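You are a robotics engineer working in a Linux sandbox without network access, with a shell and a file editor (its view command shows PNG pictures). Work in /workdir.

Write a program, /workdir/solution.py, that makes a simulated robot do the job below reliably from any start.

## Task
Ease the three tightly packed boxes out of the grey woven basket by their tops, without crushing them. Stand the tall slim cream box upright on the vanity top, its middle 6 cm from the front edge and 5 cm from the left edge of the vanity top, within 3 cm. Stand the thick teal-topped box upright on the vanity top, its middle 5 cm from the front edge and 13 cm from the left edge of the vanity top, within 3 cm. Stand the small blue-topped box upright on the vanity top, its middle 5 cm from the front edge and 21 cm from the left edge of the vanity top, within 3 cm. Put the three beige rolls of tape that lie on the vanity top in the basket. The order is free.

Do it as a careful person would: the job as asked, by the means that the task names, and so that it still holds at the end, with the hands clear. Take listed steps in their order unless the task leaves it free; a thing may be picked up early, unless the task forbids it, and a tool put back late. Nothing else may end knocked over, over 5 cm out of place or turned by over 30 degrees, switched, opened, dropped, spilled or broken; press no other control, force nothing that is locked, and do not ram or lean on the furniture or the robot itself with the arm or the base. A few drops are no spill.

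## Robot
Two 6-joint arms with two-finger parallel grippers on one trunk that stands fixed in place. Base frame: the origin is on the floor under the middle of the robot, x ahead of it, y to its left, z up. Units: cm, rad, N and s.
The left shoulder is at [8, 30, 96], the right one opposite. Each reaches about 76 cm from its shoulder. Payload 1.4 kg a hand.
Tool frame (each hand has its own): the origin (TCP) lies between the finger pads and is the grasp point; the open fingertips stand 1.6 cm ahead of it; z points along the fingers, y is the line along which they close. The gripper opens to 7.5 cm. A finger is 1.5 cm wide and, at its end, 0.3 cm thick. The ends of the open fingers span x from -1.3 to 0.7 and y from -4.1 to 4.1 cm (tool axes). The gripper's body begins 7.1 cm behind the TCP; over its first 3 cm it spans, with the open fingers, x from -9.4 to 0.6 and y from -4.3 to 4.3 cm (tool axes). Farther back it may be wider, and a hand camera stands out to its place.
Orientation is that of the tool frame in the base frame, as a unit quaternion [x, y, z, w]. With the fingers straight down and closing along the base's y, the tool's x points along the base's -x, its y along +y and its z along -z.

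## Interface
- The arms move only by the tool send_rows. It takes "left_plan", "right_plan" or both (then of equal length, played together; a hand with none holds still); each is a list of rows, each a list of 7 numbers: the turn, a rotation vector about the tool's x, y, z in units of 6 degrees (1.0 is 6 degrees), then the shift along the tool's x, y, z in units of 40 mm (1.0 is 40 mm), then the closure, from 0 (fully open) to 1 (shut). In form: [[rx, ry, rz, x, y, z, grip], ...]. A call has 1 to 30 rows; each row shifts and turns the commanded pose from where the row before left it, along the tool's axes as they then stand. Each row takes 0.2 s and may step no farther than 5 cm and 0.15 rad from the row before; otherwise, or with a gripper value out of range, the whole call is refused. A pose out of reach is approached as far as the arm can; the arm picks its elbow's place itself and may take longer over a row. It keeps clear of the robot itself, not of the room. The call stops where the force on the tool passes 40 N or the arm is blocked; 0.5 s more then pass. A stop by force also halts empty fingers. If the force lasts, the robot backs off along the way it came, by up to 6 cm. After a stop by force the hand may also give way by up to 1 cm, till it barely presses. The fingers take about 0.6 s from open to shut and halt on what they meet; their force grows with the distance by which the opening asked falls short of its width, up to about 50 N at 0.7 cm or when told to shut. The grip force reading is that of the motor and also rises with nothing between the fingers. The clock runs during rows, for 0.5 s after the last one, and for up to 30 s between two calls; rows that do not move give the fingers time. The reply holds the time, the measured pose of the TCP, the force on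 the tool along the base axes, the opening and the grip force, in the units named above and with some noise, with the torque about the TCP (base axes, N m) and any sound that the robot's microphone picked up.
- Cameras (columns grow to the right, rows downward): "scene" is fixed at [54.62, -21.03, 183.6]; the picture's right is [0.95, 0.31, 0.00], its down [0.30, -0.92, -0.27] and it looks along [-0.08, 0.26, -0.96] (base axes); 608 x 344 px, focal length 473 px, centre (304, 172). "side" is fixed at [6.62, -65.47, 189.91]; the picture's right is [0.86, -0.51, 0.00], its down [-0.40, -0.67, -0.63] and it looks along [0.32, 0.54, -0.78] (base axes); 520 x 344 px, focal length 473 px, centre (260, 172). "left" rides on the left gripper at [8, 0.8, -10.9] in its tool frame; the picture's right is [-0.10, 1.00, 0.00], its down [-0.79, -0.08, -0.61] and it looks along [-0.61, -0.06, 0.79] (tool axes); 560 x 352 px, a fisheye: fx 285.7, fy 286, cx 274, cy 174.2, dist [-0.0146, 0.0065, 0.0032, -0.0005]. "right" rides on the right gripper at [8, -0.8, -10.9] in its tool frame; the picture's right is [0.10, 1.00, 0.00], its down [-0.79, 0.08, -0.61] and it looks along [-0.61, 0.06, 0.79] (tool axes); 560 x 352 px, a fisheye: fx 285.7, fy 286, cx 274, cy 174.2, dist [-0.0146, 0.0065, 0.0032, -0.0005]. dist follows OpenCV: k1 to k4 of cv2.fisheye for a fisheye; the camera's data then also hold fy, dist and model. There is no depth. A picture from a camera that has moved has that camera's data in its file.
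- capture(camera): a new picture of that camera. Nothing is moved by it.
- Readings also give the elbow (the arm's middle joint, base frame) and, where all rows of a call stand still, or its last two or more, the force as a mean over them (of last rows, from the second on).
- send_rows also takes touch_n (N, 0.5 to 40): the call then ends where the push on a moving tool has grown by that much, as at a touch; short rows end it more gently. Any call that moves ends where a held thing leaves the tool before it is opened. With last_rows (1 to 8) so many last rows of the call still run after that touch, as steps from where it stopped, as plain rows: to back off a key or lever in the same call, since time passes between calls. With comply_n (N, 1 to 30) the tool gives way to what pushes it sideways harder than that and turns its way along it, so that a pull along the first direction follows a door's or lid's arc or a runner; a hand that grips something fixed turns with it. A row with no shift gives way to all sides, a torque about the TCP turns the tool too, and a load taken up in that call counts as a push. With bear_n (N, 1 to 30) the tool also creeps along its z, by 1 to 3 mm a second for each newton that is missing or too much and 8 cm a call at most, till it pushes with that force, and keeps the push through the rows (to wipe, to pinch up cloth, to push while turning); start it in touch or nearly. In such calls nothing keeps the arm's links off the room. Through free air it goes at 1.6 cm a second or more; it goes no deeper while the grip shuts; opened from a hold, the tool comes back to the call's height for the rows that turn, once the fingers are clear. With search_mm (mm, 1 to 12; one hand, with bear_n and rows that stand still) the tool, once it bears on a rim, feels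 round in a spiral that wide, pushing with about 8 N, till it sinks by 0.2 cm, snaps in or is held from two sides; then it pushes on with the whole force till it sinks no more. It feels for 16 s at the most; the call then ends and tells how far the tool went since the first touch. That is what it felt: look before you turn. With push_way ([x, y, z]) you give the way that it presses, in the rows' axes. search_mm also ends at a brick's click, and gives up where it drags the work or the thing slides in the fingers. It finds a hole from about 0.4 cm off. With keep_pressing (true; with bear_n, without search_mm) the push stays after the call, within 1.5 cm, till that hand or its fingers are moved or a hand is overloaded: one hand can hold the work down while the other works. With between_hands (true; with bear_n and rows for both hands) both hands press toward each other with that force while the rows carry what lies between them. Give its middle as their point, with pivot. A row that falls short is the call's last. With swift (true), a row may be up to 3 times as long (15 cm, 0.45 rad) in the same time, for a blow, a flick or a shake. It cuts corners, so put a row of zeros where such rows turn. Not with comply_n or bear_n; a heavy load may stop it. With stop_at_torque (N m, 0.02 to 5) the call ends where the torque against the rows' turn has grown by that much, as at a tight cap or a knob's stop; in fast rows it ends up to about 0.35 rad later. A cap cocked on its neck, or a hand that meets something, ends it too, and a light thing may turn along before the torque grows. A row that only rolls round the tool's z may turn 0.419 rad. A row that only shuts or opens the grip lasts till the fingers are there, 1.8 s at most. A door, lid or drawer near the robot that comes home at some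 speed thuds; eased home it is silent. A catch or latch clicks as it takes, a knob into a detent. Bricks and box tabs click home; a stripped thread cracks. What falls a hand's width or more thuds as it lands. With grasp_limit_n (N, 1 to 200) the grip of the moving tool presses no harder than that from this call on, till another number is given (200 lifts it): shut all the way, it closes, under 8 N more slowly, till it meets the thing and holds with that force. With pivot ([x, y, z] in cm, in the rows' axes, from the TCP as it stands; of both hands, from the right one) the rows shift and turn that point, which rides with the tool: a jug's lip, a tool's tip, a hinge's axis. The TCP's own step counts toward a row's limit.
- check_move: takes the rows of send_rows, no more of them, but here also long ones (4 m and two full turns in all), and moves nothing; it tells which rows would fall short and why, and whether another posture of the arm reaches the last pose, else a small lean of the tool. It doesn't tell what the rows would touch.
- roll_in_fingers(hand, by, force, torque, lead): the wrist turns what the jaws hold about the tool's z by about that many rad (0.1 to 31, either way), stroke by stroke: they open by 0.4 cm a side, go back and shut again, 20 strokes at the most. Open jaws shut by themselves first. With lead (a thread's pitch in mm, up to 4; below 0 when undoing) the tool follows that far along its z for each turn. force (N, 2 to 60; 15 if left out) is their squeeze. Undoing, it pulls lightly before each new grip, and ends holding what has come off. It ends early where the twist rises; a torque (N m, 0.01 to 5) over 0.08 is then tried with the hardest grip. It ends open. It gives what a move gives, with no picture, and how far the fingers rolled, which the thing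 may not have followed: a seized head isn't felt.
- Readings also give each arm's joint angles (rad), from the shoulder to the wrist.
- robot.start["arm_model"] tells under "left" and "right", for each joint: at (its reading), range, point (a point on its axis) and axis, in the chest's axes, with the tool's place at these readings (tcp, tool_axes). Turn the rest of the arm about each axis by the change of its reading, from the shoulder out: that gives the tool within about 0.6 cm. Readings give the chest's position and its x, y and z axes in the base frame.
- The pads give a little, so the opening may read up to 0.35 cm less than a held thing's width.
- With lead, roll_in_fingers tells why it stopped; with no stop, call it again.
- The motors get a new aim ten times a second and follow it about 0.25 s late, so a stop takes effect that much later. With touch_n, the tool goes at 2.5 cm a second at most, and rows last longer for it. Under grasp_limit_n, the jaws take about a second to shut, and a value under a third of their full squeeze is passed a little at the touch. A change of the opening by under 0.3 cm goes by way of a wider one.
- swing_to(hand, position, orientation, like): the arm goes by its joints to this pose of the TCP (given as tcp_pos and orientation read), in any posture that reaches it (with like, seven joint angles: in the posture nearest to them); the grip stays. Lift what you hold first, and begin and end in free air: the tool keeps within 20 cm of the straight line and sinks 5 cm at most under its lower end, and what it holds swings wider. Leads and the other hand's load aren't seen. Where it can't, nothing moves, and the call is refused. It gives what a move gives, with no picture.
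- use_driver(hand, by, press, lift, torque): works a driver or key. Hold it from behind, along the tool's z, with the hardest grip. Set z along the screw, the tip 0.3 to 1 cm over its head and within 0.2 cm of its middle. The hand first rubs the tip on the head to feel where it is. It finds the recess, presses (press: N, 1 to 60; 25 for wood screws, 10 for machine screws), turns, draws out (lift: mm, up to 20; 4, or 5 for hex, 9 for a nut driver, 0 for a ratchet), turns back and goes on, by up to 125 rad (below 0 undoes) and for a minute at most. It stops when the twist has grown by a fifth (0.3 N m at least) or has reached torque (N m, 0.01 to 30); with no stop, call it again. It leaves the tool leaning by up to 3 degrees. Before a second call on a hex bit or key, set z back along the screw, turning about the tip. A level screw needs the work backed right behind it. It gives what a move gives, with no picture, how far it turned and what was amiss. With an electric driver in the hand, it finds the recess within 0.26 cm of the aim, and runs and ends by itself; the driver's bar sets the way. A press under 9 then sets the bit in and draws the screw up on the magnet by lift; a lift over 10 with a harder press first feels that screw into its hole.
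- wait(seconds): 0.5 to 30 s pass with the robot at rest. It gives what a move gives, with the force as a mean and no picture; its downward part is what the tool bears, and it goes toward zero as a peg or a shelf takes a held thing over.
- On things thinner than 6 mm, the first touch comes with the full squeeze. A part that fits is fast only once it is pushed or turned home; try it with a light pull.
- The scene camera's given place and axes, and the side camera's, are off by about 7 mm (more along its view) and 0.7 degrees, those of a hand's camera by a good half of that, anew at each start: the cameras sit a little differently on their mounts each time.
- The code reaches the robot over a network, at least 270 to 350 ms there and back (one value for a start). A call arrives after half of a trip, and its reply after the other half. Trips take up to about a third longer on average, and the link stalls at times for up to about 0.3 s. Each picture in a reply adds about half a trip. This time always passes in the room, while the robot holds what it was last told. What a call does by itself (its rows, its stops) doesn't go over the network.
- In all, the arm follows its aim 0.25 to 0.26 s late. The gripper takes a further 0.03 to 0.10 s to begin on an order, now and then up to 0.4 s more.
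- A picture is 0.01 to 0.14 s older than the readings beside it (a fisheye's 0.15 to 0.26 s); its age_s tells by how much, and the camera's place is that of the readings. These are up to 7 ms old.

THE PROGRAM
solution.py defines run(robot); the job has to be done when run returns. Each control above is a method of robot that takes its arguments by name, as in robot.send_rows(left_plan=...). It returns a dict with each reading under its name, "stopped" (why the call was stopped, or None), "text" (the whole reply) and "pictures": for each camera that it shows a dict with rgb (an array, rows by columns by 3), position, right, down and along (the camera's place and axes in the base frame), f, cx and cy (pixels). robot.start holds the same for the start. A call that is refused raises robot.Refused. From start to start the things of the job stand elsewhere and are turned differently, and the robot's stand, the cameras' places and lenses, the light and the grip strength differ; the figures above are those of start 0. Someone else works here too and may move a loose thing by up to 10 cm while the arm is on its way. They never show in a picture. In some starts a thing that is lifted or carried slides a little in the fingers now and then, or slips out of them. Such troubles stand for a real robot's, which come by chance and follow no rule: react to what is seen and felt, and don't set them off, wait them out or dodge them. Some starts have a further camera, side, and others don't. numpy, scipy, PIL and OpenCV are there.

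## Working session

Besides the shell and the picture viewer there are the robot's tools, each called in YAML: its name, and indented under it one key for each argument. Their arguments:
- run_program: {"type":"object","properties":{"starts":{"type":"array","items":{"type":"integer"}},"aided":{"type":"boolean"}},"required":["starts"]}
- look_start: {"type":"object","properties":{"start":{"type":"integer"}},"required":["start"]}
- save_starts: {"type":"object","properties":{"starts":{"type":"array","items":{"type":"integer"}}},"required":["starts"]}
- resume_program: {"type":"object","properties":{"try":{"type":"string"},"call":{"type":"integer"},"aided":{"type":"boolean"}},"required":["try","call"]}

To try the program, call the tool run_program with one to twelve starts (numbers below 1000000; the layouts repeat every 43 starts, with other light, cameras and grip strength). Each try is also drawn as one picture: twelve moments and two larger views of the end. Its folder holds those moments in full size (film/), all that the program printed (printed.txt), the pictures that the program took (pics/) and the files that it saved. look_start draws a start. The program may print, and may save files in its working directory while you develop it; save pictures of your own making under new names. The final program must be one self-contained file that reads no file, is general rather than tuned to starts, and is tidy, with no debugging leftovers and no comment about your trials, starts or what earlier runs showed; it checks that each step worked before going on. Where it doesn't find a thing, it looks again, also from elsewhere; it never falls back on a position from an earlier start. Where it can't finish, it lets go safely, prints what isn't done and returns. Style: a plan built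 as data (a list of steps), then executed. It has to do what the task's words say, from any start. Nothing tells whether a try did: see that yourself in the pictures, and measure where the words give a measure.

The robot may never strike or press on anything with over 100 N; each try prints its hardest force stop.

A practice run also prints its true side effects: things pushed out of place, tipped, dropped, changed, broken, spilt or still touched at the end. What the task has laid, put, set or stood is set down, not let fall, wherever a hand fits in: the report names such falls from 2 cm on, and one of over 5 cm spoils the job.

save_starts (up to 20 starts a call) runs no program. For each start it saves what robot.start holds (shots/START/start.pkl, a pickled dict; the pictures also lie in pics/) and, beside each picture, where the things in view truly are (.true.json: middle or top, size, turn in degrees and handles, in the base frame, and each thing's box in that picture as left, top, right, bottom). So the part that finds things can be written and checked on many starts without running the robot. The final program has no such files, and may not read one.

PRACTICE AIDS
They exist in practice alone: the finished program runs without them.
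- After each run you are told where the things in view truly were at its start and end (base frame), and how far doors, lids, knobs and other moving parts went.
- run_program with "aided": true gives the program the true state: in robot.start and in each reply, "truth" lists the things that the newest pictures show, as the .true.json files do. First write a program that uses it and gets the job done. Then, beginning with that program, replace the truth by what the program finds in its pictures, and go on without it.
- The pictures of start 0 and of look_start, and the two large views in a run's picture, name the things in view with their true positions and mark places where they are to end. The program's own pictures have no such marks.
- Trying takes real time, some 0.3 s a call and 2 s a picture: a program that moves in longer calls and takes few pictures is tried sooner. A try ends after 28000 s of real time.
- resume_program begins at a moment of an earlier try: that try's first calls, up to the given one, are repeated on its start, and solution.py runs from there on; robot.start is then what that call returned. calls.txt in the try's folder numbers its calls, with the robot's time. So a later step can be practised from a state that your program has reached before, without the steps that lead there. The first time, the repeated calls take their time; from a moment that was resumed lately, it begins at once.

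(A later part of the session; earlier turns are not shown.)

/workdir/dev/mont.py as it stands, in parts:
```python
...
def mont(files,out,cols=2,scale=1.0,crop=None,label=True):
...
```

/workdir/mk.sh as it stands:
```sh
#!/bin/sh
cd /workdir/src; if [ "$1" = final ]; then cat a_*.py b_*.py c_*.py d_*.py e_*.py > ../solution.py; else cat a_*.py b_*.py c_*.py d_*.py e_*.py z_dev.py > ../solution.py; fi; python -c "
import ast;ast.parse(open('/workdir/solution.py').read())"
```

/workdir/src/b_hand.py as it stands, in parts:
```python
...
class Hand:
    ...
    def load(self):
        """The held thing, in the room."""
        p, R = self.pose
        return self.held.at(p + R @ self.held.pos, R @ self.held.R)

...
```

run_program:
  starts: [1001,1002,1003,1004,1005,1006]

```text
start 1001: the program ran to its end; ended at 332 s after 211 calls; force stops 0; side effects: none; picture: runs/037_start1001/film.png
truly, at the start (base frame, cm): scent refill box middle [72.2, 1.2, 94.5], turned 0.0 degrees; vanity top left end top [71.0, 8.5, 85.0], turned -90.0 degrees; cotton buds box middle [72.2, 5.6, 92.8], turned 0.0 degrees; gauze box middle [72.2, -1.7, 90.3], turned 0.0 degrees; plaster tape roll middle [65.5, -7.5, 85.8], turned -90.0 degrees; woven basket middle [72.2, 2.5, 89.4], turned -90.0 degrees; plaster tape roll middle [59.7, -8.5, 85.8], turned -90.0 degrees; plaster tape roll middle [59.0, -16.2, 85.8], turned -180.0 degrees; hand brush middle [50.2, 48.2, 74.8], turned -90.0 degrees; dustpan middle [53.2, 48.2, 73.6], turned -90.0 degrees; candle glass middle [64.8, 35.8, 111.7], turned -90.0 degrees; first aid tin middle [61.2, 46.8, 111.1], turned -90.0 degrees; first aid tin lid middle [61.2, 46.8, 115.5], turned to -0.0 degrees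 (shut 0.0, open 100.0); room spray bottle middle [65.4, 23.3, 117.9], turned -160.0 degrees
truly, at the end (base frame, cm): scent refill box middle [60.5, 15.1, 94.1], turned 14.0 degrees; vanity top left end top [71.0, 8.5, 85.0], turned -90.0 degrees; cotton buds box middle [61.3, 7.7, 92.4], turned 4.0 degrees; gauze box middle [61.1, -0.1, 89.9], turned 0.0 degrees; plaster tape roll middle [73.2, -0.6, 86.2], turned 63.0 degrees; woven basket middle [71.7, 2.8, 89.4], turned -90.0 degrees; plaster tape roll middle [73.9, 4.6, 86.2], turned -143.0 degrees; plaster tape roll middle [70.4, 5.0, 87.8], turned 69.0 degrees; first aid tin middle [61.2, 46.8, 111.1], turned -90.0 degrees; room spray bottle middle [65.4, 23.3, 117.9], turned -160.0 degrees; candle glass middle [64.8, 35.8, 111.7], turned -90.0 degrees; first aid tin lid middle [61.2, 46.8, 115.5], turned to -0.0 degrees (shut 0.0, open 100.0); spray trigger middle [64.5, 25.8, 123.8], turned to -0.0 degrees (shut 0.0, open 22.0); hand brush middle [50.2, 48.2, 74.8], turned -90.0 degrees; toothpaste box middle [63.4, 56.4, 113.0], turned -87.0 degrees
truly, parts that move: first aid tin lid turns from 0 (shut) to 100 (open) degrees: -0 at the start, -0 to -0 on the way, -0 at the end; spray trigger turns from 0 (shut) to 22 (open) degrees: -0 at the start, -0 to -0 on the way, -0 at the end; soap dispenser pump slides from 0 (shut) to 14 (open) mm: -0 at the start, -0 to -0 on the way, -0 at the end; heater stop valve turns from 0 (shut) to 90 (open) degrees: 90 at the start, 90 to 90 on the way, 90 at the end; green purge knob turns from 0 (shut) to 90 (open) degrees: 0 at the start, 0 to 0 on the way, 0 at the end; basin tap lever turns from 0 (shut) to 25 (open) degrees: -0 at the start, -0 to -0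 on the way, -0 at the end; left vanity door turns from 0 (shut) to 88 (open) degrees: 0 at the start, 0 to 0 on the way, 0 at the end

start 1002: the program ran to its end; ended at 419 s after 294 calls; force stops 1, the hardest at 40 N; side effects: tape on the floor; tape was dropped, not set down; picture: runs/037_start1002/film.png
truly, at the start (base frame, cm): scent refill box middle [68.4, 6.2, 94.5], turned 0.0 degrees; vanity top left end top [66.0, 13.5, 85.0], turned -90.0 degrees; cotton buds box middle [68.4, 10.6, 92.8], turned 0.0 degrees; gauze box middle [68.4, 3.3, 90.3], turned 0.0 degrees; plaster tape roll middle [61.7, -2.5, 85.8], turned -90.0 degrees; woven basket middle [68.4, 7.6, 89.4], turned -90.0 degrees; plaster tape roll middle [55.9, -3.5, 85.8], turned -90.0 degrees; plaster tape roll middle [54.2, -11.1, 85.8], turned -174.0 degrees; hand brush middle [45.2, 53.2, 74.8], turned -90.0 degrees; dustpan middle [48.2, 53.2, 73.6], turned -90.0 degrees; candle glass middle [59.8, 40.8, 111.7], turned -90.0 degrees; hand cream sachet middle [65.0, -60.0, 85.2], turned -90.0 degrees; first aid tin middle [56.2, 51.8, 111.1], turned -90.0 degrees; room spray bottle middle [60.4, 28.3, 117.9], turned -160.0 degrees; squeezed toothpaste tube middle [56.9, -69.0, 85.9], turned -90.0 degrees
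truly, at the end (base frame, cm): scent refill box middle [57.0, 20.7, 94.1], turned 14.0 degrees; vanity top left end top [66.0, 13.5, 85.0], turned -90.0 degrees; cotton buds box middle [56.8, 13.1, 92.4], turned 6.0 degrees; gauze box middle [56.5, 5.2, 89.9], turned 0.0 degrees; plaster tape roll middle [40.4, -2.3, 0.8], turned -69.0 degrees; woven basket middle [68.0, 7.6, 89.4], turned -89.0 degrees; plaster tape roll middle [68.2, 6.9, 87.8], turned -70.0 degrees; plaster tape roll middle [67.9, 7.3, 86.2], turned -128.0 degrees; candle glass middle [59.8, 40.8, 111.7], turned -90.0 degrees; room spray bottle middle [60.4, 28.3, 117.9], turned -160.0 degrees; first aid tin middle [56.2, 51.8, 111.1], turned -90.0 degrees; spray trigger middle [59.5, 30.8, 123.8], turned to -0.0 degrees (shut 0.0, open 22.0); first aid tin lid middle [56.2, 51.8, 115.5], turned to -0.0 degrees (shut 0.0, open 100.0)
truly, parts that move: spray trigger turns from 0 (shut) to 22 (open) degrees: -0 at the start, -0 to -0 on the way, -0 at the end; soap dispenser pump slides from 0 (shut) to 14 (open) mm: -0 at the start, -0 to -0 on the way, -0 at the end; heater stop valve turns from 0 (shut) to 90 (open) degrees: 90 at the start, 90 to 90 on the way, 90 at the end; first aid tin lid turns from 0 (shut) to 100 (open) degrees: -0 at the start, -0 to -0 on the way, -0 at the end; basin tap lever turns from 0 (shut) to 25 (open) degrees: -0 at the start, -0 to -0 on the way, -0 at the end; left vanity door turns from 0 (shut) to 88 (open) degrees: 0 at the start, 0 to 0 on the way, 0 at the end; basin tap heat collar turns from 45 (shut) to -45 (open) degrees: 0 at the start, 0 to 0 on the way, 0 at the end
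put roll 3 of 3 in the basket: a move was stopped: stopped in row 1 (right hand): the force on the tool passed its limit at 40 N (the readings are from after the stop); the commanded pose is now the measured one
put roll 3 of 3 in the basket: there is no roll to be seen that a hand can bring to the basket
put roll 3 of 3 in the basket: there is no roll to be seen that a hand can bring to the basket
put roll 3 of 3 in the basket: there is no roll to be seen that a hand can bring to the basket
put roll 3 of 3 in the basket: there is no roll to be seen that a hand can bring to the basket
put roll 3 of 3 in the basket: there is no roll to be seen that a hand can bring to the basket
not done: put roll 3 of 3 in the basket

start 1003: the program ran to its end; ended at 345 s after 211 calls; force stops 0; side effects: none; picture: runs/037_start1003/film.png
truly, at the start (base frame, cm): scent refill box middle [67.2, 6.2, 94.5], turned 0.0 degrees; vanity top left end top [66.0, 13.5, 85.0], turned -90.0 degrees; cotton buds box middle [67.2, 10.6, 92.8], turned 0.0 degrees; gauze box middle [67.2, 3.3, 90.3], turned 0.0 degrees; plaster tape roll middle [60.5, -2.5, 85.8], turned -90.0 degrees; woven basket middle [67.2, 7.5, 89.4], turned -90.0 degrees; plaster tape roll middle [53.9, -3.2, 85.8], turned -1.0 degrees; plaster tape roll middle [55.7, -11.3, 85.8], turned 91.0 degrees; hand brush middle [45.2, 53.2, 74.8], turned -90.0 degrees; dustpan middle [48.2, 53.2, 73.6], turned -90.0 degrees; candle glass middle [59.8, 40.8, 111.7], turned -90.0 degrees; hand cream sachet middle [65.0, -60.0, 85.2], turned -90.0 degrees; first aid tin middle [56.2, 51.8, 111.1], turned -90.0 degrees; room spray bottle middle [60.4, 28.3, 117.9], turned -160.0 degrees; squeezed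 toothpaste tube middle [56.9, -69.0, 85.9], turned -90.0 degrees; first aid tin lid middle [56.2, 51.8, 115.5], turned to -0.0 degrees (shut 0.0, open 100.0)
truly, at the end (base frame, cm): scent refill box middle [57.3, 20.3, 94.1], turned 12.0 degrees; vanity top left end top [66.0, 13.5, 85.0], turned -90.0 degrees; cotton buds box middle [56.6, 12.8, 92.4], turned 2.0 degrees; gauze box middle [56.8, 5.2, 89.9], turned 0.0 degrees; plaster tape roll middle [68.6, 5.1, 87.8], turned -52.0 degrees; woven basket middle [67.0, 7.7, 89.4], turned -90.0 degrees; plaster tape roll middle [68.7, 5.5, 86.2], turned 3.0 degrees; plaster tape roll middle [64.6, 8.3, 87.0], turned 120.0 degrees; candle glass middle [59.8, 40.8, 111.7], turned -90.0 degrees; room spray bottle middle [60.4, 28.3, 117.9], turned -160.0 degrees; first aid tin middle [56.2, 51.8, 111.1], turned -90.0 degrees; first aid tin lid middle [56.2, 51.8, 115.5], turned to -0.0 degrees (shut 0.0, open 100.0); spray trigger middle [59.5, 30.8, 123.8], turned to -0.0 degrees (shut 0.0, open 22.0); hand brush middle [45.2, 53.2, 74.8], turned -90.0 degrees; toothpaste box middle [58.4, 61.4, 113.0], turned -87.0 degrees; eucalyptus lotion bottle middle [66.5, 50.2, 115.9], turned -70.0 degrees
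truly, parts that move: first aid tin lid turns from 0 (shut) to 100 (open) degrees: -0 at the start, -0 to -0 on the way, -0 at the end; spray trigger turns from 0 (shut) to 22 (open) degrees: -0 at the start, -0 to -0 on the way, -0 at the end; soap dispenser pump slides from 0 (shut) to 14 (open) mm: -0 at the start, -0 to -0 on the way, -0 at the end; heater stop valve turns from 0 (shut) to 90 (open) degrees: 90 at the start, 90 to 90 on the way, 90 at the end; green purge knob turns from 0 (shut) to 90 (open) degrees: 0 at the start, 0 to 0 on the way, 0 at the end; left vanity door turns from 0 (shut) to 88 (open) degrees: 0 at the start, 0 to 0 on the way, 0 at the end; basin tap lever turns from 0 (shut) to 25 (open) degrees: -0 at the start, -0 to -0 on the way, -0 at the end; basin tap heat collar turns from 45 (shut) to -45 (open) degrees: 0 at the start, 0 to 0 on the way, 0 at the end

start 1004: the program ran to its end; ended at 560 s after 442 calls; force stops 0; side effects: none; picture: runs/037_start1004/film.png
truly, at the start (base frame, cm): scent refill box middle [72.2, 2.2, 94.5], turned 0.0 degrees; vanity top left end top [71.0, 8.5, 85.0], turned -90.0 degrees; cotton buds box middle [72.2, 6.6, 92.8], turned 0.0 degrees; gauze box middle [72.2, -0.7, 90.3], turned 0.0 degrees; plaster tape roll middle [65.5, -6.5, 85.8], turned -90.0 degrees; woven basket middle [72.2, 3.5, 89.4], turned -90.0 degrees; plaster tape roll middle [59.7, -7.5, 85.8], turned -90.0 degrees; plaster tape roll middle [59.7, -13.5, 85.8], turned -90.0 degrees; hand brush middle [50.2, 48.2, 74.8], turned -90.0 degrees; dustpan middle [53.2, 48.2, 73.6], turned -90.0 degrees; candle glass middle [64.8, 35.8, 111.7], turned -90.0 degrees; first aid tin middle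 [61.2, 46.8, 111.1], turned -90.0 degrees; room spray bottle middle [65.4, 23.3, 117.9], turned -160.0 degrees
truly, at the end (base frame, cm): scent refill box middle [61.5, 15.2, 94.1], turned 14.0 degrees; vanity top left end top [71.0, 8.5, 85.0], turned -90.0 degrees; cotton buds box middle [61.5, 8.0, 92.4], turned 6.0 degrees; gauze box middle [61.4, 0.3, 89.9], turned 1.0 degrees; plaster tape roll middle [74.3, 0.4, 88.3], turned -81.0 degrees; woven basket middle [72.0, 3.8, 89.4], turned -90.0 degrees; plaster tape roll middle [73.6, 1.8, 87.2], turned -52.0 degrees; plaster tape roll middle [69.9, 2.9, 86.2], turned -98.0 degrees; room spray bottle middle [65.4, 23.3, 117.9], turned -160.0 degrees; first aid tin middle [61.2, 46.8, 111.1], turned -90.0 degrees; candle glass middle [64.8, 35.8, 111.7], turned -90.0 degrees; spray trigger middle [64.5, 25.8, 123.8], turned to -0.0 degrees (shut 0.0, open 22.0); first aid tin lid middle [61.2, 46.8, 115.5], turned to -0.0 degrees (shut 0.0, open 100.0); hand brush middle [50.2, 48.2, 74.8], turned -90.0 degrees
truly, parts that move: spray trigger turns from 0 (shut) to 22 (open) degrees: -0 at the start, -0 to -0 on the way, -0 at the end; soap dispenser pump slides from 0 (shut) to 14 (open) mm: -0 at the start, -0 to -0 on the way, -0 at the end; first aid tin lid turns from 0 (shut) to 100 (open) degrees: -0 at the start, -0 to -0 on the way, -0 at the end; heater stop valve turns from 0 (shut) to 90 (open) degrees: 90 at the start, 90 to 90 on the way, 90 at the end; green purge knob turns from 0 (shut) to 90 (open) degrees: 0 at the start, 0 to 0 on the way, 0 at the end; basin tap lever turns from 0 (shut) to 25 (open) degrees: -0 at the start, -0 to -0 on the way, -0 at the end; left vanity door turns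 from 0 (shut) to 88 (open) degrees: 0 at the start, 0 to 0 on the way, 0 at the end

start 1005: the program ran to its end; ended at 341 s after 217 calls; force stops 0; side effects: none; picture: runs/037_start1005/film.png
truly, at the start (base frame, cm): scent refill box middle [67.2, 1.2, 94.5], turned 0.0 degrees; vanity top left end top [66.0, 8.5, 85.0], turned -90.0 degrees; cotton buds box middle [67.2, 5.6, 92.8], turned 0.0 degrees; gauze box middle [67.2, -1.7, 90.3], turned 0.0 degrees; plaster tape roll middle [60.5, -7.5, 85.8], turned -90.0 degrees; woven basket middle [67.2, 2.5, 89.4], turned -90.0 degrees; plaster tape roll middle [54.7, -8.5, 85.8], turned -90.0 degrees; plaster tape roll middle [54.0, -15.7, 85.8], turned -178.0 degrees; hand brush middle [45.2, 48.2, 74.8], turned -90.0 degrees; dustpan middle [48.2, 48.2, 73.6], turned -90.0 degrees; candle glass middle [59.8, 35.8, 111.7], turned -90.0 degrees; first aid tin middle [56.2, 46.8, 111.1], turned -90.0 degrees; first aid tin lid middle [56.2, 46.8, 115.5], turned to -0.0 degrees (shut 0.0, open 100.0); room spray bottle middle [60.4, 23.3, 117.9], turned -160.0 degrees; hand cream sachet middle [65.0, -65.0, 85.2], turned -90.0 degrees
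truly, at the end (base frame, cm): scent refill box middle [57.2, 15.3, 94.1], turned 13.0 degrees; cotton buds box middle [56.6, 8.0, 92.4], turned 4.0 degrees; gauze box middle [56.5, 0.0, 89.9], turned 0.0 degrees; plaster tape roll middle [65.1, 6.3, 89.1], turned 126.0 degrees; woven basket middle [66.8, 2.7, 89.4], turned -90.0 degrees; plaster tape roll middle [69.0, 1.8, 87.8], turned 95.0 degrees; plaster tape roll middle [64.9, 6.0, 86.2], turned -104.0 degrees; candle glass middle [59.8, 35.8, 111.7], turned -90.0 degrees; first aid tin middle [56.2, 46.8, 111.1], turned -90.0 degrees; first aid tin lid middle [56.2, 46.8, 115.5], turned to -0.0 degrees (shut 0.0, open 100.0); room spray bottle middle [60.4, 23.3, 117.9], turned -160.0 degrees; spray trigger middle [59.5, 25.8, 123.8], turned to -0.0 degrees (shut 0.0, open 22.0); hand brush middle [45.2, 48.2, 74.8], turned -90.0 degrees; toothpaste box middle [58.4, 56.4, 113.0], turned -87.0 degrees; dustpan middle [48.2, 48.2, 73.6], turned -90.0 degrees; eucalyptus lotion bottle middle [66.5, 45.2, 115.9], turned -70.0 degrees
truly, parts that move: first aid tin lid turns from 0 (shut) to 100 (open) degrees: -0 at the start, -0 to -0 on the way, -0 at the end; spray trigger turns from 0 (shut) to 22 (open) degrees: -0 at the start, -0 to -0 on the way, -0 at the end; soap dispenser pump slides from 0 (shut) to 14 (open) mm: -0 at the start, -0 to -0 on the way, -0 at the end; heater stop valve turns from 0 (shut) to 90 (open) degrees: 90 at the start, 90 to 90 on the way, 90 at the end; green purge knob turns from 0 (shut) to 90 (open) degrees: 0 at the start, 0 to 0 on the way, 0 at the end; left vanity door turns from 0 (shut) to 88 (open) degrees: 0 at the start, 0 to 0 on the way, 0 at the end

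start 1006: the program ran to its end; ended at 348 s after 204 calls; force stops 0; side effects: none; picture: runs/037_start1006/film.png
truly, at the start (base frame, cm): scent refill box middle [62.2, 7.7, 94.5], turned 0.0 degrees; vanity top left end top [61.0, 13.5, 85.0], turned -90.0 degrees; cotton buds box middle [62.2, 12.1, 92.8], turned 0.0 degrees; gauze box middle [62.2, 4.8, 90.3], turned 0.0 degrees; plaster tape roll middle [55.5, -1.0, 85.8], turned -90.0 degrees; woven basket middle [62.2, 9.0, 89.4], turned -90.0 degrees; plaster tape roll middle [49.7, -2.0, 85.8], turned -90.0 degrees; plaster tape roll middle [49.4, -13.0, 85.8], turned -178.0 degrees; hand brush middle [40.2, 53.2, 74.8], turned -90.0 degrees; dustpan middle [43.2, 53.2, 73.6], turned -90.0 degrees; hand cream sachet middle [60.0, -60.0, 85.2], turned -90.0 degrees; squeezed toothpaste tube middle [51.9, -69.0, 85.9], turned -90.0 degrees; candle glass middle [54.8, 40.8, 111.7], turned -90.0 degrees; squeezed toothpaste tube cap middle [58.8, -69.0, 86.7], turned -90.0 degrees; first aid tin middle [51.2, 51.8, 111.1], turned -90.0 degrees
truly, at the end (base frame, cm): scent refill box middle [52.3, 20.7, 94.1], turned 14.0 degrees; vanity top left end top [61.0, 13.5, 85.0], turned -90.0 degrees; cotton buds box middle [51.5, 12.9, 92.4], turned 5.0 degrees; gauze box middle [51.8, 5.2, 89.9], turned -1.0 degrees; plaster tape roll middle [63.8, 5.6, 87.8], turned 68.0 degrees; woven basket middle [61.8, 9.1, 89.4], turned -90.0 degrees; plaster tape roll middle [61.0, 11.3, 87.8], turned 31.0 degrees; plaster tape roll middle [64.2, 7.8, 86.2], turned -153.0 degrees; candle glass middle [54.8, 40.8, 111.7], turned -90.0 degrees; room spray bottle middle [55.4, 28.3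, 117.9], turned -160.0 degrees; first aid tin middle [51.2, 51.8, 111.1], turned -90.0 degrees; spray trigger middle [54.5, 30.8, 123.8], turned to -0.0 degrees (shut 0.0, open 22.0); first aid tin lid middle [51.2, 51.8, 115.5], turned to -0.0 degrees (shut 0.0, open 100.0); eucalyptus lotion bottle middle [61.5, 50.2, 115.9], turned -70.0 degrees; toothpaste box middle [53.4, 61.4, 113.0], turned -87.0 degrees; hand brush middle [40.2, 53.2, 74.8], turned -90.0 degrees
truly, parts that move: first aid tin lid turns from 0 (shut) to 100 (open) degrees: -0 at the start, -0 to -0 on the way, -0 at the end; spray trigger turns from 0 (shut) to 22 (open) degrees: -0 at the start, -0 to -0 on the way, -0 at the end; soap dispenser pump slides from 0 (shut) to 14 (open) mm: -0 at the start, -0 to -0 on the way, -0 at the end; basin tap lever turns from 0 (shut) to 25 (open) degrees: -0 at the start, -0 to -0 on the way, -0 at the end; left vanity door turns from 0 (shut) to 88 (open) degrees: 0 at the start, 0 to 0 on the way, 0 at the end; basin tap heat collar turns from 45 (shut) to -45 (open) degrees: 0 at the start, 0 to 0 on the way, 0 at the end
```

View /workdir/runs/037_start1002/film.png

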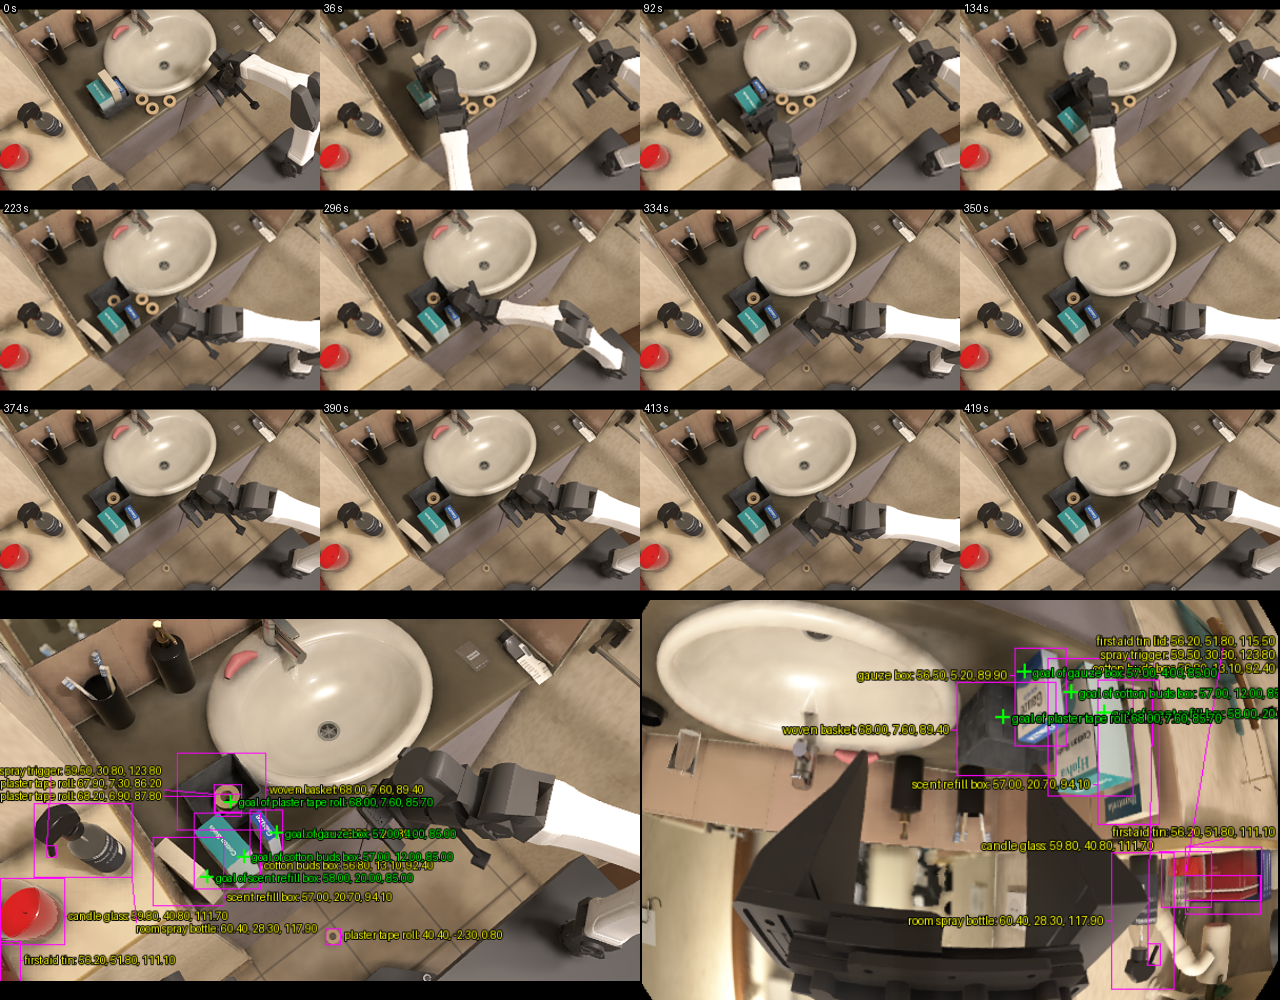

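```bash
cd /workdir && grep -n -i "stop" runs/037_start1002/calls.txt | cut -c1-300; sed -n 1,3p runs/037_start1002/calls.txt | cut -c1-300; ls runs/037_start1002/ runs/037_start1002/pics | tail -70 | tr '\n' ' '; cat src/z_dev.py; cat lg lg2 dev/rp.py
```

```text
1 1.5 s send_rows
2 3.5 s send_rows
3 3.8 s capture
266_scene.json 266_scene.png 268_scene.json 268_scene.png 269_side.json 269_side.png 272_right.json 272_right.png 273_scene.json 273_scene.png 274_side.json 274_side.png 277_right.json 277_right.png 278_scene.json 278_scene.png 279_side.json 279_side.png 280_scene.json 280_scene.png 282_scene.json 282_scene.png 283_side.json 283_side.png 286_right.json 286_right.png 287_scene.json 287_scene.png 288_side.json 288_side.png 291_right.json 291_right.png 292_scene.json 292_scene.png 293_side.json 293_side.png 294_scene.json 294_scene.png 296_scene.json 296_scene.png 297_side.json 297_side.png 300_right.json 300_right.png 301_scene.json 301_scene.png 302_side.json 302_side.png 305_right.json 305_right.png 306_scene.json 306_scene.png 307_side.json 307_side.png 308_scene.json 308_scene.png 309_side.json 309_side.png 312_right.json 312_right.png 313_scene.json 313_scene.png 314_side.json 314_side.png 317_right.json 317_right.png 318_scene.json 318_scene.png 319_side.json 319_side.png 
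# ======== development logging ========
import pickle, copy, time, traceback
NAMES={'scent refill box':'cream','cotton buds box':'teal','gauze box':'blue','woven basket':'basket'}
def dev_things(truth):
    out=[];k=0
    for x in truth:
        n=NAMES.get(x['name'])
        if n=='basket': out.append(Thing(n,'basket',BASKET,x['centre'],np.radians(x['yaw']+90)))
        elif n: out.append(Thing(n,'box',BOXES[n],x['centre'],np.radians(x['yaw'])))
        elif 'tape roll' in x['name']: k+=1; out.append(Thing(f'roll {k}','roll',ROLL,x['centre']))
    return out
LOG=[]; LAST={}; OUT=[]
def say(*a): OUT.append(' '.join(str(x) for x in a))
def fmt(v,n=1): return '['+' '.join(f'{x:.{n}f}' for x in v)+']'
class Spy:
    def __init__(s,r): s.r=r; s.t=0; s.truth=r.start.get('truth'); s.job=None; s.note(r.start)
    def __getattr__(s,n): return getattr(s.r,n)
    def note(s,d):
        s.t=d.get('time_s',s.t)
        s.q=None
        if 'heard' in d.get('text',''): say('   HEARD',s.t,d['text'][d['text'].index('heard'):][:60].split('\n')[0])
        if d.get('truth') and d.get('pictures'):
            s.truth=d['truth']
            for x in d['truth']:
                n=NAMES.get(x['name'])
                if 'tape roll' in x['name']:
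                    rs=[k for k in LAST if k.startswith('r')]; c=np.array(x['centre'])
                    near=[k for k in rs if np.linalg.norm(LAST[k][0]-c)<0.3]
                    if not near: LAST[f'r{len(LAST)}']=(c,0,0); s.t and say('      ~roll',x['centre'],x['tilt'])
                elif n:
                    now=(np.array(x['centre']),x['yaw'],x['tilt'])
                    if n in LAST and (np.linalg.norm(LAST[n][0]-now[0])>.25 or abs(LAST[n][1]-now[1])>2 or abs(LAST[n][2]-now[2])>1): say('      ~'+n,x['centre'],x['yaw'],x['tilt']); LAST[n]=now
                    LAST.setdefault(n,now)
    def send_rows(s,**k):
        d=s.r.send_rows(**k); s.note(d)
        if d['stopped']: say('   STOP',s.t,d['stopped'][:120])
        return d
    def capture(s,camera):
        d=s.r.capture(camera=camera); s.note(d); j=s.job; h=j.hand
        LOG.append(dict(cam=camera,cams=dict(j.cameras),q=s.q,pic=d['pictures'][camera],truth=d.get('truth'),t=s.t,step=getattr(j,'dev_step',None),
            hand=copy.deepcopy(dict(side=h.side,error=h.error,sightings=h.sightings,mount=h.mount,reading=h.reading,gap=h.gap,elbow=h.elbow,held=h.held and h.held.__dict__)),
            world=j.world and (j.world.front,j.world.left,copy.deepcopy([t.__dict__ for t in j.world.things.values()]))))
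        return d
def wrap(cls,name,post=None,pre=None):
    f=getattr(cls,name)
    def g(self,*a,**k):
        pre and pre(self,*a,**k); t=time.process_time()
        try: r=f(self,*a,**k)
        except Trouble as e: say('   TROUBLE in',name,e); raise
        post and post(self,r,time.process_time()-t,*a,**k); return r
    setattr(cls,name,g)
def _init(j,r,t,robot): robot.job=j
wrap(Job,'__init__',_init)
def wrapf(name,post):
    f=globals()[name]
    def g(*a,**k):
        t=time.process_time()
        try: r=f(*a,**k)
        except Trouble as e: say('   TROUBLE in',name,e); raise
        post(r,time.process_time()-t,*a,**k); return r
    globals()[name]=g
JOB=[]
def off(th):
    j=JOB[0]; c=[x for x in dev_things(j.robot.truth or []) if x.kind==th.kind and (x.kind=='roll' or x.name==th.name)]
    return min((th.pos-x.pos for x in c),key=np.linalg.norm)-getattr(j,'dev_shift',0) if c else None
def _reg(r,t,h,view,things,*a,**k):
    j=JOB[0]; s=''
    for th in things:
        if th.name in r:
            e=off(th); s+=f' {th.name[0]+th.name[-1]}:{r[th.name]:.2f}'+(fmt(e[:2]) if e is not None and np.abs(e[:2]).max()>.45 else '')
    say(f'  look#{len(LOG)-1} t{j.robot.t:.0f} at',fmt(h.pose[0]),'err',fmt(h.error[:3]),fmt(np.degrees(h.error[3:])),s)
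wrapf('register',_reg)
def _load(r,t,h,view,*a):
    e=off(h.load); tilt=np.degrees(np.arctan2(h.load.R[0,2],h.load.R[2,2]))
    say(f'    load depth {h.load.top-(h.pose[0]+h.pose[1]@TIP)[2]:.1f} tilt {tilt:.0f}','' if e is None else 'off'+fmt(e),f'{t:.1f}s')
wrapf('register_load',_load)
def _surv(j,r,t):
    tr=j.robot.start.get('truth')
    if tr:
        j.robot.truth=tr; j.dev_shift=off(j.world['basket']); v=[x for x in tr if 'vanity' in x['name']][0]['top']
        say('  survey shift',fmt(j.dev_shift),'F,L off',fmt(np.array([j.world.front-v[0]+14,j.world.left-v[1]-11.5])-j.dev_shift[:2]),list(j.cameras),list(j.world.lost),f'{t:.0f}s')
wrap(Job,'survey',_surv,lambda j:JOB.append(j))
def _step(n):
    def f(j,*a,**k): j.dev_step=(n,*a[:1]); say('==',n,*a[:1],f't{j.robot.t:.0f}')
    return f
for _n in ('stand_box','stow_roll','recover','overview','put_down','use'): wrap(Job,_n,pre=_step(_n))
wrapf('plan_box',lambda r,t,*a:say('  plan_box',r,f'{t:.1f}s'))
wrapf('plan_roll',lambda r,t,h,w,roll,tr:say('  plan_roll',h.side,roll.name,fmt(roll.pos),round(float(r[0]),2),r[1]))
wrapf('plan_drop',lambda r,t,h,w,hd,e:say('  plan_drop',h.side,fmt(r[0][0]-w['basket'].pos*[1,1,0]),'az %.0f tilt %.0f'%(np.degrees(np.arctan2(r[0][1][1,2],r[0][1][0,2])),np.degrees(np.arccos(-r[0][1][2,2])))))
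wrapf('is_gone',lambda r,t,views,th,o:r and say('    GONE',th.name,f'#{len(LOG)-1}',len(views)))
wrapf('seek',lambda r,t,views,g,*a:(r[0]>.3 or g[0].kind!='roll') and say('    seek',g[0].name,f'{r[0]:.2f}',fmt(r[1][0].pos),f'{np.degrees(r[1][0].yaw):.0f}'))
for _n in ('seek_basket','seek_vanity'): wrapf(_n,lambda r,t,*a,n=_n:say('   ',n,f"{r[0]:.2f}"))
wrapf('find_mount',lambda r,t,v,side:say('    find_mount',side,fmt(r[0],2)))
wrapf('route',lambda r,t,h,w,g:t>1.5 and say('    route slow',f'{t:.1f}s',len(r)))
for _n in ('bring_in_line',): wrapf(_n,lambda r,t,*a,n=_n:say('   ',n,f"{r:.2f}"))
wrap(Job,'take',lambda j,r,t,*a,**k:say('  take',a[0],'gap',j.hand.gap))
def _refine(r,t,view,parts,*a):
    if view.fisheye is not None: return
    s=''; r=r[1]; things=[p[0] for p in parts]
    for th in things:
        if th.name in r:
            e=off(th); s+=f' {th.name[0]+th.name[-1]}:{r[th.name]:.2f}'+(fmt(e[:2]) if e is not None and np.abs(e[:2]).max()>.45 else '')
    say(f'  look#{len(LOG)-1} fixed',s)
wrapf('align',_refine)
MOVES=[]
def _pre(h,*a,**k): h.dev_q0=inverse(h.side,*stack([h.reading]))[0][0]
def _move(h,r,t,*a,**k):
    MOVES.append(dict(side=h.side,q0=h.dev_q0,goal=h.joints(*stack([a[-1]]))[0][0],cmd=inverse(h.side,*stack([h.command]))[0][0],end=inverse(h.side,*stack([h.reading]))[0][0],held=h.held and h.held.name,k=k,left=r,n=len(a),sag=h.sag))
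    if np.linalg.norm(r)>1.2 or DEV_ALL: say('    move',fmt(a[-1][0]),'left',fmt(r,2),'gap',h.gap,k)
DEV_ALL=False
wrap(Hand,'move',_move,_pre)
EMULATE=[]
def _emu(j,name,*a,**k):
    for e in list(EMULATE):
        if name.startswith(e[0]):
            EMULATE.remove(e); say('   EMULATE',e)
            grp=[t for t in j.world if (t.name==name if e[1]=='self' else j.world.in_basket(t) if e[1]=='basket' else t.name==e[1])]
            j.world=j.world.including(*[t.at(t.pos+[*e[2],0]) for t in grp]); break
wrap(Job,'close_in',pre=_emu)
wrapf('beige_in_basket',lambda r,t,v,w:say('    beige',round(r,1)))
_run=run
def run(robot):
    spy=Spy(robot)
    try: _run(spy)
    except Exception: say(traceback.format_exc()); print(traceback.format_exc()[-900:])
    finally:
        say('end t',spy.t); pickle.dump(MOVES,open('moves.pkl','wb')); pickle.dump(LOG,open('log.pkl','wb')); open('log.txt','w').write('\n'.join(OUT)+'\n')
RESUME=None
if RESUME:
    def _resume(j):
        Lg=pickle.load(open(f'/workdir/runs/{RESUME[0]}/log.pkl','rb')); k=RESUME[1]; JOB.append(j)
        def mk(d):
            t=Thing.__new__(Thing); t.__dict__.update(copy.deepcopy(d)); return t
        for e in Lg[:k+1]:
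            h=j.hands[e['hand']['side']]; h.error,h.sightings,h.mount=(e['hand'][n] for n in ('error','sightings','mount')); j.hand=h
        for h in j.hands.values(): h.closure=float(np.clip(1-h.gap/OPEN,0,1))
        j.cameras=e['cams']; th=[mk(d) for d in e['world'][2]]; w=World(vanity_at(*e['world'][:2]),th)
        gone=[n for n in ROLLS if n not in w.things]; b=w['basket']
        j.stowed={n:model(n).at(b.pos) for n in gone[:RESUME[2]]}
        j.world=w.losing(*[model(n).at(b.pos) for n in gone[RESUME[2]:]]); j.overview()
    Job.survey=_resume
#!/bin/sh
# brief log: only troubles and notable lines
for r in "$@"; do d=$(ls -d /workdir/runs/*$r | tail -1); echo "#### $d"; grep -v -E "^  look|plan_roll|plan_drop|^    load 0\.[4-9].*tilt -?[0-3] |^    (find_mount|first_bearing|bring_in_line|seek_)" $d/log.txt | cut -c1-150; done
#!/bin/sh
# very brief log: only troubles
for d in /workdir/runs/$1_start*; do echo "## $d $(grep survey $d/log.txt | cut -c3-70) $(tail -1 $d/log.txt)"; grep -E "TROUBLE|STOP|GONE|Traceback|Error|recover|^    seek [^r]" $d/log.txt | cut -c1-150 | head -${2:-14}; done
import sys,glob,os; sys.path[:0]=['/workdir','/workdir/dev']
from solution import *
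import solution as S
from mont import mont
S.JOB.append(type('J',(),dict(robot=type('R',(),dict(truth=[],t=0))))())
np.set_printoptions(precision=2,suppress=True,linewidth=170)
def rundir(r): return sorted(glob.glob(f'/workdir/runs/*{r}'))[-1]
def getlog(r): return pickle.load(open(rundir(r)+'/log.pkl','rb'))
def mk(d):
    t=Thing.__new__(Thing); t.__dict__.update(copy.deepcopy(d)); return t
def state(e,side='left'):
    h=Hand.__new__(Hand); h.side=e['cam'] if e['cam'] in SIGN else side; h.__dict__.update(copy.deepcopy(e['hand'])); h.held=h.held and mk(h.held)
    if isinstance(h.sightings,int): h.sightings=[]; h.__dict__.pop('usual_error',0)
    w=e['world'] and World(vanity_at(*e['world'][:2]),[mk(d) for d in e['world'][2]])
    return h,w
def overlay(v,things,sc=2,flip=True,extra=None):
    im=cv2.resize(v.rgb,None,fx=sc,fy=sc,interpolation=cv2.INTER_CUBIC); im=(255*(im/255.)**.75).astype(np.uint8)
    for t in things:
        P,T=v.visible(t,things)[:2]
        if len(P):
            uv,n=v.edges(t.place(P),T@t.R.T); m=v.match(uv,n)
            for (u,w),x in zip(uv,m): cv2.circle(im,(int((u+.5)*sc),int((w+.5)*sc)),1 if sc>1 else 0,(0,255,0) if x>.3 else (255,0,0),-1)
    return np.ascontiguousarray(im[::-1,::-1]) if flip else im
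def after(Lg,k,sc=1.5):
    e=Lg[k]; h,w=state(e); v=View(e['pic'])
    if e['cam'] not in SIGN:
        v.pose=e.get('cams',{}).get(e['cam']) or v.pose
        if hasattr(h,'elbow'): mask_arm(v,h)
        return overlay(v,[*w] if w else [],sc,False)
    mask_hand(v,h); h.held and register_load(h,v,w); v.pose=camera_pose(h); r=register(h,v,[*w],[w.vanity]); return overlay(v,list(w.things.values())+([h.load] if h.held else []),sc)
if __name__=='__main__':
    Lg=getlog(sys.argv[1]); ks=[int(a) for a in sys.argv[2:]]
    mont([after(Lg,k,1.5 if len(ks)<=4 else 1) for k in ks],'/tmp/m.png',2 if len(ks)<=4 else 3)
import json
def shot(s):
    d=pickle.load(open(f'/workdir/shots/{s}/start.pkl','rb'))
    t=json.load(open(f'/workdir/shots/{s}/pics/000_scene.true.json'))['things']
    v=[x for x in t if 'vanity' in x['name']][0]['top']
    return d,t,v[0]-14,v[1]+11.5
def truecam(v,things):
    P,T=room_edges(v,things); n=v.edges(P,T)[1]; g=np.c_[lattice((4,.2),(4,.2)),np.zeros(41*41)]
    x=np.r_[g[v.match(v.pixels(P-g[:,None]),n).mean(1).argmax()],0,0,0]
    x,_=v.fit(lambda x:v.edges(P,T,nudged(v.pose,x)),x,[1,1,1.5,.012,.012,.012],(3,2,2,1.5),1.0); v.pose=nudged(v.pose,x); return x
```

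```bash
cd /workdir && awk '$2>290 && $2<340' runs/037_start1002/calls.txt | tr '\n' ';'; echo; ls runs/037_start1002/pics | grep png | awk -F_ '$1>195 && $1<250' | tr '\n' ' '; cat dev/mont.py; cat runs/037_start1002/pics/266_scene.json; ls runs/037_start1002 runs/037_start1002/film
```

```text
184 291.5 s send_rows;185 292.5 s send_rows;186 293.5 s send_rows;187 294.5 s send_rows;188 294.8 s capture;189 296.3 s send_rows;190 297.3 s send_rows;191 298.3 s send_rows;192 299.3 s send_rows;193 299.6 s capture;194 301.2 s send_rows;195 302.2 s send_rows;196 303.2 s send_rows;197 304.2 s send_rows;198 304.5 s capture;199 306.4 s send_rows;200 308.4 s send_rows;201 308.7 s capture;202 309.2 s capture;203 314.1 s send_rows;204 315.5 s send_rows;205 315.8 s capture;206 316.7 s capture;207 317.1 s capture;208 320.4 s send_rows;209 321.6 s send_rows;210 321.9 s capture;211 323.3 s capture;212 323.7 s capture;213 324.9 s capture;214 327.9 s send_rows;215 328.2 s capture;216 328.6 s capture;217 331.5 s send_rows;218 332.7 s send_rows;219 333.0 s capture;220 333.8 s capture;221 334.2 s capture;222 337.3 s send_rows;223 338.5 s send_rows;224 338.8 s capture;225 339.6 s capture;
196_scene.png 199_scene.png 200_right.png 202_right.png 207_right.png 212_right.png 218_right.png 223_right.png 226_scene.png 227_side.png 230_right.png 231_scene.png 232_side.png 235_right.png 236_scene.png 237_side.png 238_scene.png 240_scene.png 241_side.png 244_right.png 245_scene.png 246_side.png 249_right.png import sys
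from PIL import Image, ImageDraw
def mont(files,out,cols=2,scale=1.0,crop=None,label=True):
    ims=[]
    for f in files:
        im=Image.open(f).convert('RGB') if isinstance(f,str) else Image.fromarray(f)
        if crop: im=im.crop(crop)
        im=im.resize((int(im.width*scale),int(im.height*scale)),Image.LANCZOS)
        if label and isinstance(f,str): ImageDraw.Draw(im).text((3,3),f.split('/')[-1],fill=(255,255,0))
        ims.append(im)
    W=max(i.width for i in ims);H=max(i.height for i in ims)
    M=Image.new('RGB',(W*cols,H*((len(ims)+cols-1)//cols)))
    for k,im in enumerate(ims): M.paste(im,((k%cols)*W,(k//cols)*H))
    M.save(out)
if __name__=='__main__':
    mont(sys.argv[3:],'/tmp/m.png',int(sys.argv[1]),float(sys.argv[2]))
{"position": [26.84, 16.41, 180.48], "right": [-0.6145, -0.7889, 0.0], "down": [-0.7318, 0.5701, -0.3735], "along": [0.2946, -0.2295, -0.9276], "f": 472.6, "cx": 304.0, "cy": 172.0, "age_s": 0.1}runs/037_start1002:
calls.txt
film
film.png
pics
printed.txt
solution.py

runs/037_start1002/film:
00_0s.png
01_36s.png
02_92s.png
03_134s.png
04_223s.png
05_296s.png
06_334s.png
07_350s.png
08_374s.png
09_390s.png
10_413s.png
11_419s.png
```

```bash
cd /workdir && python - <<'E'
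import sys; sys.path.insert(0,'dev')
from mont import mont
import numpy as np, json
from PIL import Image
d='runs/037_start1002/pics/'
ims=[]
for n in ('199_scene','200_right','202_right','207_right','212_right','218_right','223_right','226_scene','227_side'):
    a=np.array(Image.open(d+n+'.png').convert('RGB'))
    print(n,json.load(open(d+n+'.json'))['position'],json.load(open(d+n+'.json'))['along'])
    ims.append(np.ascontiguousarray(a[::-1,::-1]) if 'right' in n else a)
mont(ims,'/tmp/m.png',3)
E
awk '$2>268 && $2<292' runs/037_start1002/calls.txt | tr '\n' ';'
```

```text
199_scene [26.84, 16.41, 180.48] [0.2946, -0.2295, -0.9276]
200_right [45.08, -2.78, 93.41] [0.9978, 0.0424, 0.0507]
202_right [46.73, -3.16, 89.61] [0.9989, 0.0361, 0.0297]
207_right [47.85, -3.12, 87.08] [0.9989, 0.0328, 0.0324]
212_right [47.84, -3.12, 86.99] [0.9989, 0.0337, 0.0324]
218_right [47.85, -3.2, 87.11] [0.9989, 0.0392, 0.0253]
223_right [47.84, -3.23, 87.01] [0.9987, 0.0411, 0.0277]
226_scene [26.84, 16.41, 180.48] [0.2946, -0.2295, -0.9276]
227_side [62.46, -58.53, 161.86] [-0.1592, 0.6762, -0.7193]
167 269.2 s send_rows;168 270.6 s send_rows;169 270.9 s capture;170 271.8 s capture;171 272.3 s capture;172 273.1 s capture;173 278.7 s send_rows;174 280.3 s send_rows;175 280.6 s capture;176 281.1 s capture;177 284.1 s send_rows;178 284.4 s capture;179 286.7 s send_rows;180 287.7 s send_rows;181 288.7 s send_rows;182 289.7 s send_rows;183 290.0 s capture;184 291.5 s send_rows;
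```

View /tmp/m.png

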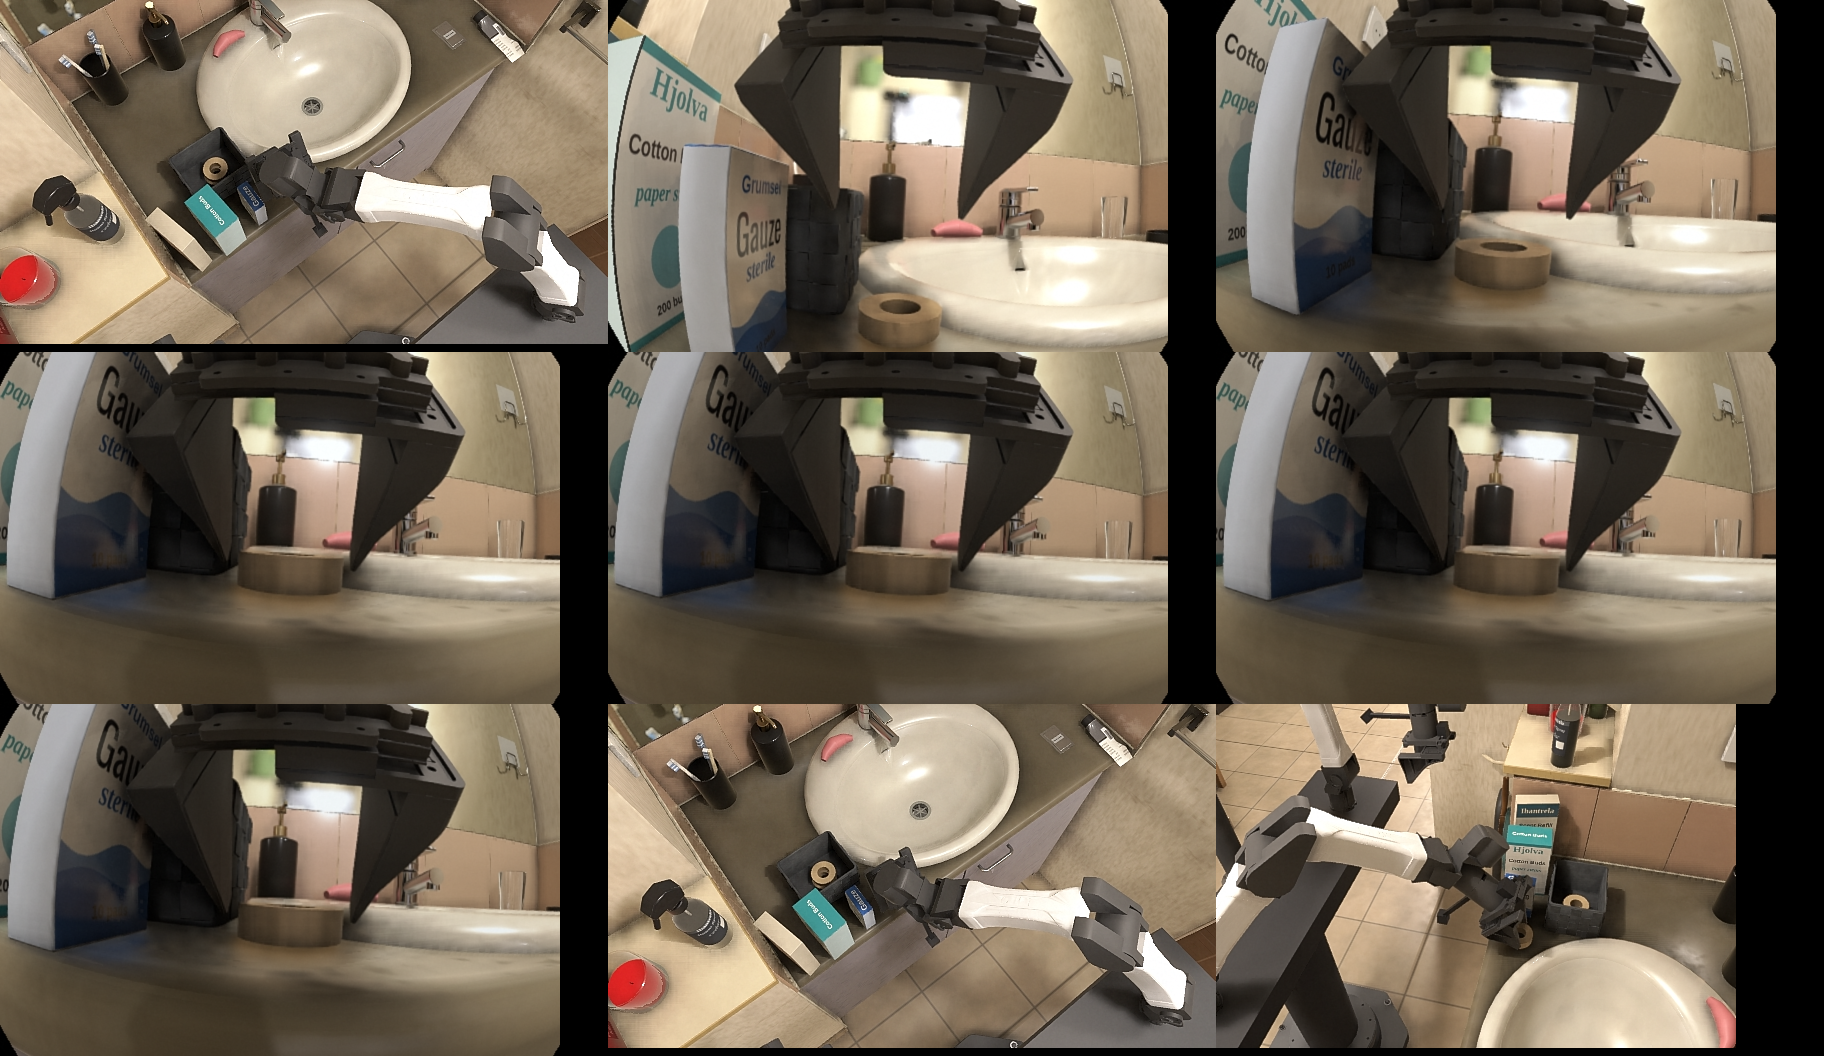

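```bash
cd /workdir && python - <<'E'
import sys; sys.path.insert(0,'dev')
from mont import mont
d='runs/037_start1002/pics/'
mont([d+n+'.png' for n in ('227_side','232_side','237_side','241_side')],'/tmp/m.png',2,3,(170,120,420,300))
E
./mk.sh
```

```text
(no output)
```

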